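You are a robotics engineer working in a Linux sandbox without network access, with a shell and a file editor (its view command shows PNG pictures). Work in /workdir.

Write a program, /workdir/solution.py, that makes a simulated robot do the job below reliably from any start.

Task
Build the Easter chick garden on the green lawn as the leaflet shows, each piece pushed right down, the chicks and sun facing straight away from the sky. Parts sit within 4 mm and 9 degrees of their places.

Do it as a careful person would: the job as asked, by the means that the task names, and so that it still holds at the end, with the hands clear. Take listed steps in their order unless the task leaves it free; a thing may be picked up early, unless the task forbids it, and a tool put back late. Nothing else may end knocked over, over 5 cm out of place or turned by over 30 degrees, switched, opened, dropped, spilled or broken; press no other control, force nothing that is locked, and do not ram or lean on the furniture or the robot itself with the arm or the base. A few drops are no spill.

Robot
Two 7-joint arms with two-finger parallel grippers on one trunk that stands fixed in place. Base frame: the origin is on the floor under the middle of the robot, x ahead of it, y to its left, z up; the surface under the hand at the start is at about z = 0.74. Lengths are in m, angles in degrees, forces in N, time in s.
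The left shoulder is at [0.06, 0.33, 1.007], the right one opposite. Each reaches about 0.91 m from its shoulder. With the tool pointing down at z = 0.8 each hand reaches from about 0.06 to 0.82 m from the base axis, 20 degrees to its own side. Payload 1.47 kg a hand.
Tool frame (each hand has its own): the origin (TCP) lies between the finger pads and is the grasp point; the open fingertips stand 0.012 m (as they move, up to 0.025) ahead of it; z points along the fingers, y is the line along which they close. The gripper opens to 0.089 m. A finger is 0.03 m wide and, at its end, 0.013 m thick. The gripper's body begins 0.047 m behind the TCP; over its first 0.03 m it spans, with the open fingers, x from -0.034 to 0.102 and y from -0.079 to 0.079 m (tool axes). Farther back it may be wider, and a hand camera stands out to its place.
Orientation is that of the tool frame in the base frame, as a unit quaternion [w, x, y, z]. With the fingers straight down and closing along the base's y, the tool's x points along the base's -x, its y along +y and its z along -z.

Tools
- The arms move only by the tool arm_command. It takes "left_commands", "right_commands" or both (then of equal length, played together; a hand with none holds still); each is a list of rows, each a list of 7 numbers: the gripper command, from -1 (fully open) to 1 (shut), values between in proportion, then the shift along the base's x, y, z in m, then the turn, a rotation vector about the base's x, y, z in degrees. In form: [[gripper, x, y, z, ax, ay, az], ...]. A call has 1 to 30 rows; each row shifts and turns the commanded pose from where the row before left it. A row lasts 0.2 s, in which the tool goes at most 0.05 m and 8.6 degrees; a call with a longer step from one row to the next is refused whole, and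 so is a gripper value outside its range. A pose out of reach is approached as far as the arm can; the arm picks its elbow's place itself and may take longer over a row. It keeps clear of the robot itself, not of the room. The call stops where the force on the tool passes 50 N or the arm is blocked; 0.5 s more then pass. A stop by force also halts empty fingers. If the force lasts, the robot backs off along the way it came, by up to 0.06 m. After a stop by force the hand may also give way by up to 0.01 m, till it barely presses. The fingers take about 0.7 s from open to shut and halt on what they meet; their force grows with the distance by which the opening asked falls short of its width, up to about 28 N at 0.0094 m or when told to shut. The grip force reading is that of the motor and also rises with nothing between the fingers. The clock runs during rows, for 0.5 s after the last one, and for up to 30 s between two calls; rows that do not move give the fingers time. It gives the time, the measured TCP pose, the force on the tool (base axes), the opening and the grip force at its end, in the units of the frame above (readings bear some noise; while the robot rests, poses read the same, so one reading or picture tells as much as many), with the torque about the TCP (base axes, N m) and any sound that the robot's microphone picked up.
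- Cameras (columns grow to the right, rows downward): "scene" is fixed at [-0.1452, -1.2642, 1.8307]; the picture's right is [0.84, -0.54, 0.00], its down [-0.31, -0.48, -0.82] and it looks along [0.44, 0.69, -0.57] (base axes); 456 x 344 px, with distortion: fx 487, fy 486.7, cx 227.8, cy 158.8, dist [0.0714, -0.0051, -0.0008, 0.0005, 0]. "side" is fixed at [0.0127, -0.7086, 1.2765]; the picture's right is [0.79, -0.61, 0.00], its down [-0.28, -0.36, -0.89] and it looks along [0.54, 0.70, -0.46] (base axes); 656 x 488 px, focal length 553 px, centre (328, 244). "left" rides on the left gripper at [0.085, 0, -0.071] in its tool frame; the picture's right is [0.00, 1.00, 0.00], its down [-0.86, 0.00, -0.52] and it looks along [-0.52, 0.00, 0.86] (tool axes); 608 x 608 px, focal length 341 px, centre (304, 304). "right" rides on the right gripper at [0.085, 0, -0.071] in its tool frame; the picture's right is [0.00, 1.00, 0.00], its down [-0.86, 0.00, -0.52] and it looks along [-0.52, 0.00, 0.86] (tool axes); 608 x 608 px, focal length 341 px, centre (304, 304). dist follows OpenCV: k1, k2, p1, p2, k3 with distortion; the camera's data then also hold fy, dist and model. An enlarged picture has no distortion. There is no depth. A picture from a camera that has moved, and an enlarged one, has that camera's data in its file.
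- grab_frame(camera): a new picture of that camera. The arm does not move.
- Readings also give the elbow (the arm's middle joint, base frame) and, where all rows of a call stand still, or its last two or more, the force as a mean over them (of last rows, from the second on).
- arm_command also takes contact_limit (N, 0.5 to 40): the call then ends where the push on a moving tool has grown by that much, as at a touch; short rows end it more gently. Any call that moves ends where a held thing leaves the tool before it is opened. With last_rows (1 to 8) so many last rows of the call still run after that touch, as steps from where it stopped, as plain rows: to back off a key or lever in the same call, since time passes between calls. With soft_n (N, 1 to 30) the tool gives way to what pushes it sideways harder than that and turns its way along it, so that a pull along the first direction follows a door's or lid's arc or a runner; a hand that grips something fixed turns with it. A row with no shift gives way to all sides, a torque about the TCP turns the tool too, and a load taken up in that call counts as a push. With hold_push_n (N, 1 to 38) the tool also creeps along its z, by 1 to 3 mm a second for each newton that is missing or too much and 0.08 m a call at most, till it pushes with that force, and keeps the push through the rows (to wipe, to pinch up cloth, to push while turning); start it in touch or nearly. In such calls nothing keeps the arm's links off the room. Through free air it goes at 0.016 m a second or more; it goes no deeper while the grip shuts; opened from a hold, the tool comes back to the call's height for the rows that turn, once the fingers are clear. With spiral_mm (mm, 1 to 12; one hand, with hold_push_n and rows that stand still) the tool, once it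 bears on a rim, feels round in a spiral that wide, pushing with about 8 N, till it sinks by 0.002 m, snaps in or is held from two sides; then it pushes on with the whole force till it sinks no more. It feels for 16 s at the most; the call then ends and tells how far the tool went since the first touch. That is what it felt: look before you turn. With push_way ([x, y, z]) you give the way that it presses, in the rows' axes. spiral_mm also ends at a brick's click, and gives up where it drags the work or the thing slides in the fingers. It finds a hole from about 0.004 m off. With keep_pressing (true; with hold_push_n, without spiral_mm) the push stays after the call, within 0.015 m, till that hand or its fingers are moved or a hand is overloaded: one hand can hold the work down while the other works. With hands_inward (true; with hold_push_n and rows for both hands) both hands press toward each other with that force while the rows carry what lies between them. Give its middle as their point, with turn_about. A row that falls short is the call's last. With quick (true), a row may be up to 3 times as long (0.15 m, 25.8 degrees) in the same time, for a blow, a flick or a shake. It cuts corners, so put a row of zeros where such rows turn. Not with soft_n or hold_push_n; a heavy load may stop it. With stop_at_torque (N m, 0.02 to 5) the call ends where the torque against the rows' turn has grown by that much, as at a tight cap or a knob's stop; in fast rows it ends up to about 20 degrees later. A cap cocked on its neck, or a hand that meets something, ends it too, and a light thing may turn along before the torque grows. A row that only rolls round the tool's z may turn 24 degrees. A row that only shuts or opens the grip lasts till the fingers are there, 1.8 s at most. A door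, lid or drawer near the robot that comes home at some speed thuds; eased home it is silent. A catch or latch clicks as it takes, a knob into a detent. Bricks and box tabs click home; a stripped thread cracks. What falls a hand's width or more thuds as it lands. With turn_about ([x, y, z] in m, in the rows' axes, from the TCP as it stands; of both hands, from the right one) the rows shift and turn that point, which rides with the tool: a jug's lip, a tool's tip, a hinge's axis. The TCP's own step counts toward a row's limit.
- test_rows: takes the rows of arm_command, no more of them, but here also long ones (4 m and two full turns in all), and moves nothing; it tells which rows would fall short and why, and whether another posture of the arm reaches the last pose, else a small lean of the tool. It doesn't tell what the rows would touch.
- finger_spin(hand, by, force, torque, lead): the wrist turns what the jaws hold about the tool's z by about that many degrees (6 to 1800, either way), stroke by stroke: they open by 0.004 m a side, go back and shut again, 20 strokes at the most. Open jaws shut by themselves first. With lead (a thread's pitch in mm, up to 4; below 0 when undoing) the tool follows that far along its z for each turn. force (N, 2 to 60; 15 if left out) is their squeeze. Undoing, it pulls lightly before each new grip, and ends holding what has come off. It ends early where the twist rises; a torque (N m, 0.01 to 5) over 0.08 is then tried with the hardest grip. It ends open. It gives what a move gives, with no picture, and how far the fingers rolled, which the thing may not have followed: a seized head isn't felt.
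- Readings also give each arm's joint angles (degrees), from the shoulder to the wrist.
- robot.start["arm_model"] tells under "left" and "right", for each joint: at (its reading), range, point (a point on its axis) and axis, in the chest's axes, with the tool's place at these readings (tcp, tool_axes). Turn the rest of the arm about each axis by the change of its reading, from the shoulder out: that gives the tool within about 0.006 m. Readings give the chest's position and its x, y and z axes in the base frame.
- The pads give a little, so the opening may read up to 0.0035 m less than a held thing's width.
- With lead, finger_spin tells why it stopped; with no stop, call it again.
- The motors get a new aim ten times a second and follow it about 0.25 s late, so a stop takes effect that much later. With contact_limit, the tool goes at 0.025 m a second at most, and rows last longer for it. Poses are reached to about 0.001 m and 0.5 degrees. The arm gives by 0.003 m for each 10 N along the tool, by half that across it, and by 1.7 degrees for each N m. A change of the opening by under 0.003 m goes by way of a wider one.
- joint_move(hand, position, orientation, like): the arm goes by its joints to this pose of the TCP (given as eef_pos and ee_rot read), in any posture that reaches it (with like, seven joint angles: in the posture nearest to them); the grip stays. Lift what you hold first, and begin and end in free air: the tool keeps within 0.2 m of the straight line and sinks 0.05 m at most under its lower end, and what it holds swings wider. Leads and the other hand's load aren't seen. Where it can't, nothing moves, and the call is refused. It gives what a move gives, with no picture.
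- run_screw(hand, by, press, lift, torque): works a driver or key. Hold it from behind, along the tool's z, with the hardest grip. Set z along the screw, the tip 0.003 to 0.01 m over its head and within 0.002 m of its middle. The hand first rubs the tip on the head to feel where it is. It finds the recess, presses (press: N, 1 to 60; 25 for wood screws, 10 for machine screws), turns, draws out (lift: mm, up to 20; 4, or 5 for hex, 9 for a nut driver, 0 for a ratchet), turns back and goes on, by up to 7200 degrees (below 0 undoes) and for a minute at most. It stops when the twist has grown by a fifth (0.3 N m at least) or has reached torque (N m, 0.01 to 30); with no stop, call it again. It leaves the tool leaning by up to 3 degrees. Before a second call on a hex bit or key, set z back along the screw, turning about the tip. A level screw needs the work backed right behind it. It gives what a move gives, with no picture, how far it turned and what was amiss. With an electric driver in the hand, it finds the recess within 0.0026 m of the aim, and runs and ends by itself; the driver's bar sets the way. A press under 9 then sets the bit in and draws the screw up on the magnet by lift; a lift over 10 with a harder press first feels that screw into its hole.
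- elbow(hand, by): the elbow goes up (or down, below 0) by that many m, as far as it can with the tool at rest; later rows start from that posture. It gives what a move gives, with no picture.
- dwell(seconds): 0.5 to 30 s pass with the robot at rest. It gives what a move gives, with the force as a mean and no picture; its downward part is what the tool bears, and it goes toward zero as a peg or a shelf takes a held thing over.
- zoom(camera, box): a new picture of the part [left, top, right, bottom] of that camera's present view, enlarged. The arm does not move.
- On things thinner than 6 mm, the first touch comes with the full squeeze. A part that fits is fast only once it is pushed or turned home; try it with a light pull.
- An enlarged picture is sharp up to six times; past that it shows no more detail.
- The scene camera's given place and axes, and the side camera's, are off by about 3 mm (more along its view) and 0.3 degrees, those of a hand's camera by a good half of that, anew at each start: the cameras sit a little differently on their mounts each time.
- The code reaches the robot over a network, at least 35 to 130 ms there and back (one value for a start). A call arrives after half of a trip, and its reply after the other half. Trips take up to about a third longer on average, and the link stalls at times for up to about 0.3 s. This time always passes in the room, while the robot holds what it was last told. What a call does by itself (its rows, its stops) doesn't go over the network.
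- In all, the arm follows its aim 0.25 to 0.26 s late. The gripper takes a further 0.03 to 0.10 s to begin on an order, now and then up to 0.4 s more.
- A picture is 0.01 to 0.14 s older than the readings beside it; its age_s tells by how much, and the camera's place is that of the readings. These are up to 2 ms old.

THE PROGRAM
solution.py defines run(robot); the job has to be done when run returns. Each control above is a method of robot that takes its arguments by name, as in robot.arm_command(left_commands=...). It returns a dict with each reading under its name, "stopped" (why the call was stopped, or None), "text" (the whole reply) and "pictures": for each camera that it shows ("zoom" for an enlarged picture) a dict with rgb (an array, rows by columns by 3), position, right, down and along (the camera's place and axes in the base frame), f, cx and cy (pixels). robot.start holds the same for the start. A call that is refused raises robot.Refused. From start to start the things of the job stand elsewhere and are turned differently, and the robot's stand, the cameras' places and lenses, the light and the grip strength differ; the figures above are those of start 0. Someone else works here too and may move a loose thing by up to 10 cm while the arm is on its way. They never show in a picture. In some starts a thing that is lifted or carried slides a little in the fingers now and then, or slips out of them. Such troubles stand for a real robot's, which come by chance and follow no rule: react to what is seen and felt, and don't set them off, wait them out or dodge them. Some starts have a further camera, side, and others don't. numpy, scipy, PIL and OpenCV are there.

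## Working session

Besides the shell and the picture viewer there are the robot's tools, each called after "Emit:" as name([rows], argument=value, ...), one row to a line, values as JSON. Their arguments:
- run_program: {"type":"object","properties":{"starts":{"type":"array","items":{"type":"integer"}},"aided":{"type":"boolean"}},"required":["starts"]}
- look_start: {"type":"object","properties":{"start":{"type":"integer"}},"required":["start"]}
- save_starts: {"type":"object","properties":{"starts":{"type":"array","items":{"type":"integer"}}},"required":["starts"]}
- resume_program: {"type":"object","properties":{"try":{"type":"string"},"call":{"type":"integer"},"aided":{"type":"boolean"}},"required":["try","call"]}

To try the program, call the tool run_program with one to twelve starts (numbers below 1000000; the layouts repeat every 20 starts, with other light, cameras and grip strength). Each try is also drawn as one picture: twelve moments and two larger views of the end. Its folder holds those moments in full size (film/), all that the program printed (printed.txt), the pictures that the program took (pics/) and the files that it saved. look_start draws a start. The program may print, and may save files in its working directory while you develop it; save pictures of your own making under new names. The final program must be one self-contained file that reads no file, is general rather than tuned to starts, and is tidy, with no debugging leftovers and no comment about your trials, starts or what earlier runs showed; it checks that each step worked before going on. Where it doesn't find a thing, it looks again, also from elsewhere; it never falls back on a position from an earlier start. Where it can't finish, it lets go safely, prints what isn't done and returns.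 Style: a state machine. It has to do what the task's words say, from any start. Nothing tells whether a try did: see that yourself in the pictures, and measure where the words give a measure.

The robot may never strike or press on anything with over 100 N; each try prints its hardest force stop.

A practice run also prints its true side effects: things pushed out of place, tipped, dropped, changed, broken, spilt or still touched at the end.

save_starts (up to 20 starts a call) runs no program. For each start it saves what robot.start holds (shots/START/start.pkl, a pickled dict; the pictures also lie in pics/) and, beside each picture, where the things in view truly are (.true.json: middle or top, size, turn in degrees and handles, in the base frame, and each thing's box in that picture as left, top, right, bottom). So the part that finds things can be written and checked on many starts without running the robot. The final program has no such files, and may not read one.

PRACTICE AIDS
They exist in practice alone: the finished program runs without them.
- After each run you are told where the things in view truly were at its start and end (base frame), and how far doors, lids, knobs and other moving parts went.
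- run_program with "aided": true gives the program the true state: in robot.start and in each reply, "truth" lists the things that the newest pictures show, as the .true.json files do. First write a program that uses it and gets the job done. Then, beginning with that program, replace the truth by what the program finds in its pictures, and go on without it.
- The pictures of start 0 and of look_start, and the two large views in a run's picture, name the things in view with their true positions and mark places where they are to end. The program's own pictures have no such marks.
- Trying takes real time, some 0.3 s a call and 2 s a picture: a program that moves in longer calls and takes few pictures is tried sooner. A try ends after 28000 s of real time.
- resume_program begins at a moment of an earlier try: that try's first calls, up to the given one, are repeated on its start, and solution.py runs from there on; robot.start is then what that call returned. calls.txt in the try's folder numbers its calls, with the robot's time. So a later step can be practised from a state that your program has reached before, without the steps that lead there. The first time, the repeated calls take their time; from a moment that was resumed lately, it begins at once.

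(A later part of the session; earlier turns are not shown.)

```bash
cd /workdir && cat src/p7.py src/dbg.py src/force.py
```

```text
# ---------------------------------------------------------------- the job

MAX_TRIES = 6        # at each place
MAX_SETBACKS = 30    # in all


class Place:
    """One line of the leaflet, and the piece that fills it."""

    def __init__(self, kind, position, angle):
        self.kind, self.pose = kind, shift(*position) @ turn('z', angle)
        self.piece, self.done, self.tries = None, False, 0

    def rests_on(self, other):
        return (self.pose[:2, 3] == other.pose[:2, 3]).all() and self.pose[2, 3] > other.pose[2, 3]


def seat(arm, target, hover):
    """Brings the held piece by way of the hover offset to a hole or slot and pushes it right down.

    Tells whether it got there.
    """
    kind, hold = arm.hold.kind, arm.hold.pose
    half = kind.solid.high[0] if kind.flat else 0
    tip = np.array([half, 0, -kind.depth])
    slant = max(3, np.degrees(np.arctan(4.5 / half))) if kind.flat else 0

    def at(depth, along=0, across=0, slant=0):
        """The tool's pose that has the peg's tip, or the tab's leading corner, this deep."""
        return target @ shift(half + along, across, -depth) @ turn('y', slant) @ shift(*-tip) @ inv(hold)

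    def position():
        return apply(inv(target) @ arm.pose @ hold, tip) - (half, 0, 0)

    def enter():
        """Tries spot after spot till the tip sinks in. A touch well above the surface ends that."""
        arm.travel(above)
        if arm.feel(at(kind.depth - LIFT, *aims[0], slant), step=5, limit=8) and position()[2] > LIFT:
            log('touched very early', position())
            return False
        for number, aim in enumerate(aims):
            start = at(-3.5, *aim, slant)
            if all(arm.feel(start, step=step, limit=5) and position()[2] > 5 for step in (4, 1.5)):
                log('touched early', position())
                return False
            arm.settle(start, apply(hold, tip), (.8, .3, 1.5) if kind.flat else (.6, .6, 1.5))
            before = position()
            touched = arm.feel(shift(z=-5.5 - position()[2]) @ arm.pose, step=1, limit=3)
            log('  probe', aim, before, '->', position(), touched, arm.reading('ft_force'))
            if position()[2] < -2.2:
                return True
            if position()[2] > 2 and number:
                return False
        return False

    def push():
        if kind.flat:
            across = position()[1]
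            touched = arm.feel(at(5, 1.2, across, slant), at(9, 1.2, across), at(12, 0, across), step=1, limit=12)
            log('  level', position(), touched, arm.reading('ft_force'))
        for limit in (8, 12):
            touched = arm.feel(shift(z=-kind.depth - 4.5 - position()[2]) @ arm.pose, step=1.2, limit=limit)
            height = (inv(target) @ arm.pose @ hold)[2, 3]
            log('  push', (inv(target) @ arm.pose @ hold)[:3, 3], touched, arm.reading('ft_force'))
            if height < 2:
                break
        return -4 < height < kind.depth - 4.5

    if kind.flat:
        aims = [(-2.5, across) for across in (0, .5, -.5, 0, 1, -1, 1.6, -1.6)]
    else:
        aims = [(0, 0), (0, 0), (1.6, 0), (-1.6, 0), (0, 1.6), (0, -1.6)]
    above = shift(*hover) @ at(kind.depth, *aims[0], slant)
    if not (enter() and push()):
        arm.move(shift(z=max(0, LIFT - kind.depth - position()[2])) @ arm.pose, above, step=4)
        return False
    if (load := arm.reading('ft_force')[2]) > 2:
        arm.send([np.r_[0, 0, .3 * load, 0, 0, 0], STILL, STILL])
    return True


class Gardener:
    """The state machine. Each state is a method that returns the next state."""

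    def __init__(self, robot):
        self.robot, link = robot, Link(robot)
        self.arms = Arm(link, 'left'), Arm(link, 'right')
        self.places = [Place(*line) for line in LEAFLET]
        self.relief = None
        self.place = None           # the place being filled
        self.arm = self.arms[0]     # the arm at work
        self.plan = None            # what the last state has worked out for the next
        self.attempts = 0           # at getting the held piece anywhere
        self.doubt = False          # whether the held piece may sit otherwise than thought

    def run(self):
        state, setbacks = self.survey, 0
        while state and setbacks < MAX_SETBACKS:
            try:
                state = state()
            except (Setback, self.robot.Refused) as setback:
                log('SETBACK', state.__name__, setback)
                print(f'Setback in {state.__name__}: {setback}')
                state, setbacks = self.recover, setbacks + 1
        if state:
            self.give_up()
        for place in self.places:
            if not place.done:
                print(f'Not done: the {place.kind.name} at {place.pose[:2, 3]} on the lawn')

    # ---- helpers

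    @property
    def piece(self):
        return self.place.piece

    @property
    def helper(self):
        return self.arms[self.arm is self.arms[0]]

    def others(self, place):
        return [other.piece for other in self.places if other is not place]

    def planner(self):
        return Planner(self.arms, self.place, self.others(self.place), self.relief)

    def turn_to(self, piece):
        """Gives the work to the arm on the piece's side, with the other one out of its way."""
        self.arm = self.arms[int(piece.middle[1] < self.arm.lawn[1, 3])]
        self.helper.park()

    def show(self, heading):
        """The helper's picture of the held piece, in the working hand's tool frame."""
        arm, solid = self.arm, self.place.kind.solid
        arm.travel(shift(z=5) @ arm.raised(tool_pose((STATION, 30 * arm.side, arm.ceiling + 65), heading)), still=3)
        view = self.helper.look(apply(arm.pose @ arm.hold.pose, solid.middle), solid.radius + 20)
        view.pose = inv(arm.pose) @ view.pose
        view.screens = [(arm.shape[0], np.eye(4))]
        return view

    def judge(self, place, views):
        """A place's piece as the working arm's views show it, and whether it sits right."""
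        kind, target = place.kind, self.arm.lawn @ place.pose
        attitudes = np.array([target @ yaw for yaw in yaws(kind, 0 if kind.flat else 180)])
        voted = attitudes[vote(kind.solid, views, attitudes, floor=0).argmax()]
        starts = [target, voted] if abs(wrap(yaw_of(inv(target) @ voted), kind.period or 360)) > 8 else [target]
        found = max((match(kind, start, views, self.others(place), (1, 1, 3, 2, 2, 10)) for start in starts),
                    key=lambda piece: piece.support)
        error = inv(target) @ found.pose
        right = (found.support > .25 and norm(error[:2, 3]) < 3.5 and error[2, 3] < 2.8 and lean_of(error) < 6.5
                 and abs(wrap(yaw_of(error), kind.period or 360)) < 4.5)
        log('check' if right else 'FAULT', kind.name, len(views), error[:3, 3], rotvec(error), round(found.support, 2), truth(found))
        if not right: save(kind, found.pose, views)
        return found, right

    def examine(self, place):
        """A close look from all sides decides whether a place is done."""
        self.turn_to(place.piece)
        views = self.arm.look_round(place.piece.middle, place.kind.solid.radius + 25)
        place.done = self.judge(place, views)[1]
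        if not place.done:
            place.piece.support = 0

    # ---- states

    def survey(self):
        """Finds the lawn, calibrates both hand cameras on its holes and finds the pieces."""
        views, pieces = [], []
        for arm in self.arms:
            arm.park()
        for arm in self.arms:
            for x, y in ((530, 0), (530, 150), (530, -150), (620, 0), (450, 0)):
                own = arm.look_from(np.array([x, y * arm.side, TABLE_HEIGHT + LAWN_HEIGHT]), [(20, 70)], 320)
                if own and (lawn := match_lawn(own[0])) is not None:
                    break
            else:
                raise Setback('the lawn was not found')
            own += arm.look_over(lawn[:3, 3])
            lawn, mount, misfit = calibrate(own, lawn)
            log('lawn', arm.name, lawn[:3, 3], rotvec(turn('z', 90) @ lawn), mount[:3, 3], rotvec(mount), round(misfit, 3), len(own))
            if misfit > .3:
                raise Setback('the lawn could not be measured')
            arm.lawn, arm.mount = lawn, mount
            views += own
        level = np.mean([arm.lawn[2, 3] for arm in self.arms]) - LAWN_HEIGHT + TRAY_HEIGHT
        for kind in (SKY, BODY, HEAD, SUN, NEST, EGG, WICKET, RED, PURPLE, PINK, PANEL):
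            pieces += search(kind, views, level, pieces, sum(place.kind is kind for place in self.places))
        log('found', len(pieces), [(p.kind.name[:9], *p.pose[:3, 3].round().astype(int).tolist(), round(yaw_of(p.pose))) for p in pieces])
        if not pieces:
            raise Setback('no piece was found')
        self.relief = Relief(self.arm.lawn, views, pieces)
        for place in self.places:
            target = self.arm.lawn @ place.pose
            place.piece = min((piece for piece in pieces if piece.kind is place.kind),
                              key=lambda piece: norm(piece.middle - target[:3, 3]), default=Piece(place.kind, target))
            pieces = [piece for piece in pieces if piece is not place.piece]
        return self.choose

    def choose(self):
        """Turns to a piece that has to be looked for, else to the next place in the leaflet's order."""
        left = [place for place in self.places if not place.done and place.tries < MAX_TRIES]
        lost = [place for place in left if place.piece.support < SEEN]
        ready = [place for place in left if all(other.done for other in self.places if place.rests_on(other))]
        if not lost + ready:
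            return self.review
        self.place = (lost + ready)[0]
        log('==', self.place.kind.name, self.place.pose[:3, 3], 'lost' if lost else '', self.place.tries)
        return self.find if lost else self.pick

    def find(self):
        """Looks for the piece round where it was last known, then all over the table."""
        piece, others = self.piece, self.others(self.place)
        self.place.tries += .5
        for everywhere in (False, True):
            if everywhere:
                self.arm.park()
                views = [view for arm in self.arms for view in arm.look_over(arm.lawn[:3, 3])]
                hint = seek(Piece(piece.kind, self.arm.lawn), 500, views, others, self.relief)
            else:
                self.turn_to(piece)
                spot = np.r_[piece.middle[:2], self.relief.under(piece.middle) + 20]
                hint = seek(piece, 110, self.arm.look_round(spot, 170), others, self.relief)
            if hint.support < SEEN / 2:
                continue
            self.turn_to(hint)
            views = self.arm.look_round(hint.middle, piece.kind.solid.radius + 35)
            found = seek(hint, 30, views, others, self.relief)
            save(piece.kind, found.pose, views)
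            dump(self, views)
            log('found', found.middle, 'up', found.pose[:3, 2], 'front', -found.pose[:3, 1], found.support, truth(found))
            if found.support > .25:
                hover = (found.points[:, 2] - self.relief.under(found.points)).min()
                piece.pose = shift(z=-hover * (abs(hover) < 3 and not found.standing)) @ found.pose
                piece.support = found.support
                return self.choose
        self.place.tries += 2
        raise Setback(f'the {piece.kind.name} was not found')

    def pick(self):
        """Takes the piece, with the arm and the grasp that suit the rest of its way best."""
        piece, kind = self.piece, self.place.kind
        self.place.tries += 1
        if lean_of(piece.pose) < 5:
            piece.pose = upright(piece.pose, kind.grips[0].point)
        planner, best = self.planner(), (np.inf, None, None)
        for arm in (self.arm, self.helper):
            if arm.side * (piece.middle[1] - arm.lawn[1, 3]) > -LAWN_SIZE[0] / 2 - 30:
                cost, grasp = planner.picking(arm, best[0] - 3)
                best = (cost, grasp, arm) if grasp else best
        cost, grasp, arm = best
        if grasp is None:
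            piece.support = 0
            raise Setback(f'there is no room to grasp the {kind.name}')
        self.arm, goal = arm, piece.pose @ inv(grasp.hold.pose)
        standoff = goal @ shift(z=-STANDOFF)
        self.helper.take_post()
        arm.set_opening(grasp.opening)
        arm.travel(arm.raised(shift(z=20) @ standoff), still=3)
        view = arm.look(piece.middle, kind.solid.radius + 25)
        seen = match(kind, piece.pose, [view], self.others(self.place), (1, 1, .05, .1, .1, 1))
        log('pick', arm.name, 'cost', cost, grasp.cost, 'heading', arm.heading, 'lean', lean_of(goal @ DOWN), grasp.hold.grip, grasp.grounded, 'seen', view.shows(piece.middle), (inv(piece.pose) @ seen.pose)[:3, 3], seen.support)
        if piece.standing and view.shows(piece.middle) and seen.support < SEEN and self.place.tries < 3:
            piece.support = 0
            return self.choose
        piece.support, support = 0, piece.support
        arm.move(standoff)
        arm.settle(standoff, (0, 0, GRASP_DEPTH), (1.5, 1, 3))
        above = shift(z=3 * grasp.grounded) @ goal
        if all(arm.feel(above, step=step, limit=6) and not arm.is_at(above) for step in (5, 2)):
            raise Setback('the fingers met something on the way down')
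        arm.settle(above, (0, 0, GRASP_DEPTH), (1, .6, 1))
        if grasp.grounded:
            advance = (fingertip(grasp.hold.grip.width) - fingertip(grasp.opening)) * -goal[2, 2]
            touched = arm.feel(shift(z=-advance - 7) @ arm.pose, step=.8, limit=3)
            log('  ground', touched, (arm.pose - goal)[2, 3] + advance, advance, arm.reading('ft_force'))
            arm.send([np.r_[0, 0, advance - .5, 0, 0, 0], STILL])
            log('  backed', (arm.pose - goal)[2, 3], arm.reading('ft_force'))
        arm.take(grasp.hold._replace(pose=inv(arm.pose) @ piece.pose))
        piece.support, self.attempts, self.doubt = support, 0, not piece.standing
        hover = planner.ascent(goal, arm.hold)[1]
        arm.move(shift(z=LIFT) @ arm.pose, shift(*hover) @ arm.pose, step=4, still=0)
        return self.carry

    def carry(self):
        """Decides where the held piece goes next."""
        arm, planner, options = self.arm, self.planner(), [(1000, None, self.put_down)]
        if self.attempts < 4:
            options.append((*planner.placing(arm, arm.hold, arm.heading), self.insert))
        if self.attempts < 6 and min(options, key=first)[0] > 45:
            options.append((*planner.parking(arm, arm.hold, arm.heading), self.restore))
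            if self.attempts < 2:
                options.append((*planner.passing(arm, arm.hold), self.hand_over))
        cost, self.plan, state = min(options, key=first)
        log('carry', state.__name__, [round(float(o[0]), 1) for o in options], self.doubt)
        return self.inspect if self.doubt and state in (self.insert, self.restore) else state

    def inspect(self):
        """Measures, from two sides with the helper's camera, how the piece sits in the fingers."""
        arm, (kind, grip, guess) = self.arm, self.arm.hold

        def bother(heading):
            front = tool_pose((0, 0, 0), heading)[:3, :3] @ guess[:3, :3] @ (0, -1, 0)
            return abs(heading - arm.heading) + (400 * front[1] * arm.side if kind.period == 360 else 0)

        self.helper.take_post()
        middle = min(np.array([90, 180, 270]) * arm.side, key=bother)
        headings = sorted((middle - 45, middle + 45), key=lambda heading: abs(heading - arm.heading))
        views = [self.show(heading) for heading in headings]
        attitudes = [shift(z=GRASP_DEPTH) @ turn('y', angle) @ shift(z=-GRASP_DEPTH) @ guess
                     for angle in span(45, min(4, 250 / norm(kind.solid.high)))]
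        offsets = grid(span(21, 1.5), [0], span(21, 1.5))
        votes, which = best_vote(kind.solid, views, attitudes, offsets)
        starts = [guess, shift(*offsets[votes.argmax()]) @ attitudes[which[votes.argmax()]]]
        if kind.flat and grip.width < THIN:
            freedom = 5, .02, 5, .02, 10, .02
        else:
            freedom = 5, 5, 5, 10, 10, 10 if kind.period else .1
            starts.append(climb(kind.solid, views, np.array(starts * 4), (6, 6, 6, 25, 25, 25))[0])
        pose, support = max((fit(kind.solid, start, views, [], freedom) for start in starts), key=lambda f: f[1])
        change = inv(guess) @ pose
        log('held', change[:3, 3], rotvec(change), round(support, 2), 'gap', arm.gap)
        save(kind, pose, views)
        if support > SURE:
            arm.hold, self.doubt = arm.hold._replace(pose=pose), False
        else:
            self.attempts += 3
        return self.carry

    def insert(self):
        """Seats the piece in its place."""
        return self.check if self.leave_in(self.plan) else self.carry

    def restore(self):
        """Seats the piece in its tray again."""
        return self.choose if self.leave_in(self.plan) else self.carry

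    def leave_in(self, target):
        hold = self.arm.hold
        if not seat(self.arm, target, self.planner().ascent(target @ inv(hold.pose), hold)[1]):
            self.attempts, self.doubt = self.attempts + 1, True
            return False
        self.piece.pose = target
        self.arm.let_go()
        return True

    def hand_over(self):
        """The other hand takes the piece by its faces."""
        giver, taker, (give, hold) = self.arm, self.helper, self.plan
        between = giver.hold.pose @ inv(hold.pose)
        self.attempts, self.doubt = self.attempts + 1, True
        taker.set_opening(OPEN_TO_RECEIVE)
        taker.travel(give @ between @ shift(z=-130))
        giver.travel(give, still=2)
        goal = giver.pose @ between
        taker.move(goal @ shift(z=-STANDOFF), step=20)
        log('hand over', giver.reading('joint angles'), taker.reading('joint angles'), hold.grip, giver.gap)
        try:
            if all(taker.feel(goal, step=step, limit=5) and not taker.is_at(goal) for step in (5, 2)):
                raise Setback('the fingers met something at the hand-over')
            taker.settle(goal, (0, 0, GRASP_DEPTH), (1.5, .7, 1.5))
            taker.take(hold._replace(pose=inv(taker.pose) @ giver.pose @ giver.hold.pose))
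        except Setback:
            taker.let_go()
            taker.move(taker.pose @ shift(z=-80))
            raise
        self.arm = taker
        giver.let_go()
        giver.move(giver.pose @ shift(z=-80))
        giver.take_post()
        return self.carry

    def put_down(self):
        """Lays the piece down in the open, to be taken anew."""
        arm, hold = self.arm, self.arm.hold
        pose = self.planner().laying(arm, hold)
        arm.travel(shift(z=30) @ pose, exact=False)
        arm.feel(shift(z=-4) @ pose, step=2, limit=4)
        self.piece.pose, self.piece.support = arm.pose @ hold.pose, 0
        arm.let_go()
        return self.choose

    def check(self):
        """Both cameras look at the piece that has just been seated."""
        arm, helper, piece = self.arm, self.helper, self.piece
        arm.travel(arm.raised(shift(z=30) @ arm.pose), still=3)
        views = [each.look(piece.middle, piece.kind.solid.radius + 25) for each in (arm, helper)]
        views[1].pose = arm.lawn @ inv(helper.lawn) @ views[1].pose
        views[1].screens.append(arm.shape)
        self.place.done = all(view.shows(piece.middle) for view in views) and self.judge(self.place, views)[1]
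        if not self.place.done:
            self.examine(self.place)
        return self.choose

    def review(self):
        """Looks the whole garden over; what has been disturbed is done again."""
        self.helper.park()
        views = self.arm.look_from(self.arm.lawn[:3, 3] + (0, 0, 20), ((10, 40), (60, 55), (10, 75)), 330, 190)
        doubtful = [place for place in self.places if place.done and not self.judge(place, views)[1]]
        for place in doubtful:
            self.examine(place)
        if any(not place.done and place.tries < MAX_TRIES for place in doubtful):
            return self.choose
        for arm in self.arms:
            arm.park()
        return None

    def recover(self):
        """Gets the hands clear after a setback. A piece that has left the fingers has to be looked for."""
        arm, hold = self.arm, self.arm.hold
        if hold:
            self.piece.pose, arm.hold = arm.pose @ hold.pose, None
            arm.send([STILL] * 3)
            log('gap', arm.gap, 'at', arm.pose[:3, 3])
            if arm.grips(hold):
                arm.hold, self.attempts, self.doubt = hold, self.attempts + 2, True
                arm.move(shift(z=LIFT) @ arm.pose, step=4, exact=False)
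                self.helper.take_post()
                return self.carry
            self.piece.support = 0
        if not arm.is_at(arm.raised(arm.pose)):
            arm.let_go()
        return self.choose if self.relief else self.survey

    def give_up(self):
        """Sets down whatever is held where it is, and lifts the hands."""
        for arm in self.arms:
            with suppress(Setback, self.robot.Refused):
                if arm.hold:
                    arm.feel(shift(z=arm.lawn[2, 3] - LAWN_HEIGHT - arm.pose[2, 3]) @ arm.pose, step=4, limit=4)
            with suppress(Setback, self.robot.Refused):
                arm.let_go()
                arm.park()


def run(robot):
    Gardener(robot).run()



import pickle, copy
DEBUG = False
np.set_printoptions(precision=1, suppress=True, linewidth=400)
_R = []; _T = []; _TRUTH = [[]]
_run = run
class _Proxy:
    def __init__(s, r): s._r = r; s.start = r.start; s.Refused = r.Refused
    def __getattr__(s, name):
        def call(**kw):
            out = getattr(s._r, name)(**kw)
            _T.append((name, kw, {k: v for k, v in out.items() if k != 'pictures'}))
            if out.get('truth'): _TRUTH.append(out['truth'])
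            return out
        return call
def run(robot):
    _R.append(None); _init = Link.__init__
    def init(self, r): _init(self, r); _R[0] = self
    Link.__init__ = init
    try: _run(_Proxy(robot))
    finally:
        _f.close(); pickle.dump(_T, open('trace.pkl', 'wb'))
        print('end', _R[0].readings['clock'], 'setbacks', _N)
_f = open('log.txt', 'w'); _N = []
def log(*a):
    if a[0] == 'SETBACK': _N.append(str(a[2])[:50])
    print(f'{_R[0].readings["clock"]:6.0f} #{len(_T)}', *[round(x, 2) if isinstance(x, float) else x for x in a], file=_f, flush=True)
def truth(piece):
    try:
        mid = apply(piece.pose, (piece.kind.solid.low + piece.kind.solid.high) / 2)
        things = [t for T in _TRUTH[-3:][::-1] for t in (T['things'] if isinstance(T, dict) else T) if piece.kind.name.split()[-1] in t['name']]
        t = min(things, key=lambda t: round(norm(np.array(t['centre']) * 1000 - mid) / 15))
        return f"true {np.array(t['centre']) * 1000 - mid} yaw {wrap(t['yaw'] - yaw_of(piece.pose)):.0f} tilt {t['tilt']}"
    except Exception as e:
        return ''
def dump(g, views):
    pickle.dump(dict(views=[dict(rgb=v.rgb, pose=v.pose, f=v.focal, c=v.centre, screens=[p for _, p in v.screens]) for v in views],
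                     pieces=[(p.kind.name, p.pose) for p in g.others(g.place) if p.support >= SEEN], lawn=[a.lawn for a in g.arms], kind=g.place and g.place.kind.name,
                     truth=_TRUTH[-len(views):]), open(f'dump_{_R[0].readings["clock"]:06.1f}.pkl', 'wb'))
def save(kind, pose, views):
    ims = []
    for v in views:
        im = v.rgb[..., ::-1].copy()
        P, o, c = outline(kind.solid, pose, v, v.screens)
        for u in v.project(apply(pose, P)): cv2.circle(im, tuple(int(x) for x in np.clip(u * 16, -1e5, 1e5)), 20, (255, 0, 255), -1, cv2.LINE_AA, 4)
        ims.append(im[::-1, ::-1])
    cv2.imwrite(f'fit_{_R[0].readings["clock"]:06.1f}_{kind.name.replace(" ", "")}.jpg', np.hstack(ims))

_carry = Gardener.carry; _rng = []; _dropped = set()
def carry(self):
    if not _rng: _rng.append(np.random.default_rng(int(self.robot.start['pictures']['left']['rgb'].astype(np.int64).sum())))
    rng = _rng[0]; i = self.places.index(self.place)
    if i not in _dropped:
        _dropped.add(i)
        if rng.random() < DROP.get(self.place.kind.name.split()[-1], 0):
            arm = self.arm; f = rng.uniform(-.3, 1)
            if f > 0:
                end = self.planner().placing(arm, arm.hold, arm.heading)[1] @ inv(arm.hold.pose); P = arm.pose
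                h = arm.heading; arm.travel(arm.raised(shift(*(P[:3, 3] + f * (end - P)[:3, 3])) @ turn('z', f * (arm.unwound(end, h) - h)) @ shift(*-P[:3, 3]) @ P))
            log('FORCED DROP', self.place.kind.name, f, arm.pose[:3, 3])
            hold, arm.hold = arm.hold, None
            arm.set_opening(hold.grip.width + 8); arm.send([STILL] * 3); arm.set_opening(0); arm.send([STILL]); arm.hold = hold
            raise Setback('forced')
    return _carry(self)
Gardener.carry = carry
```

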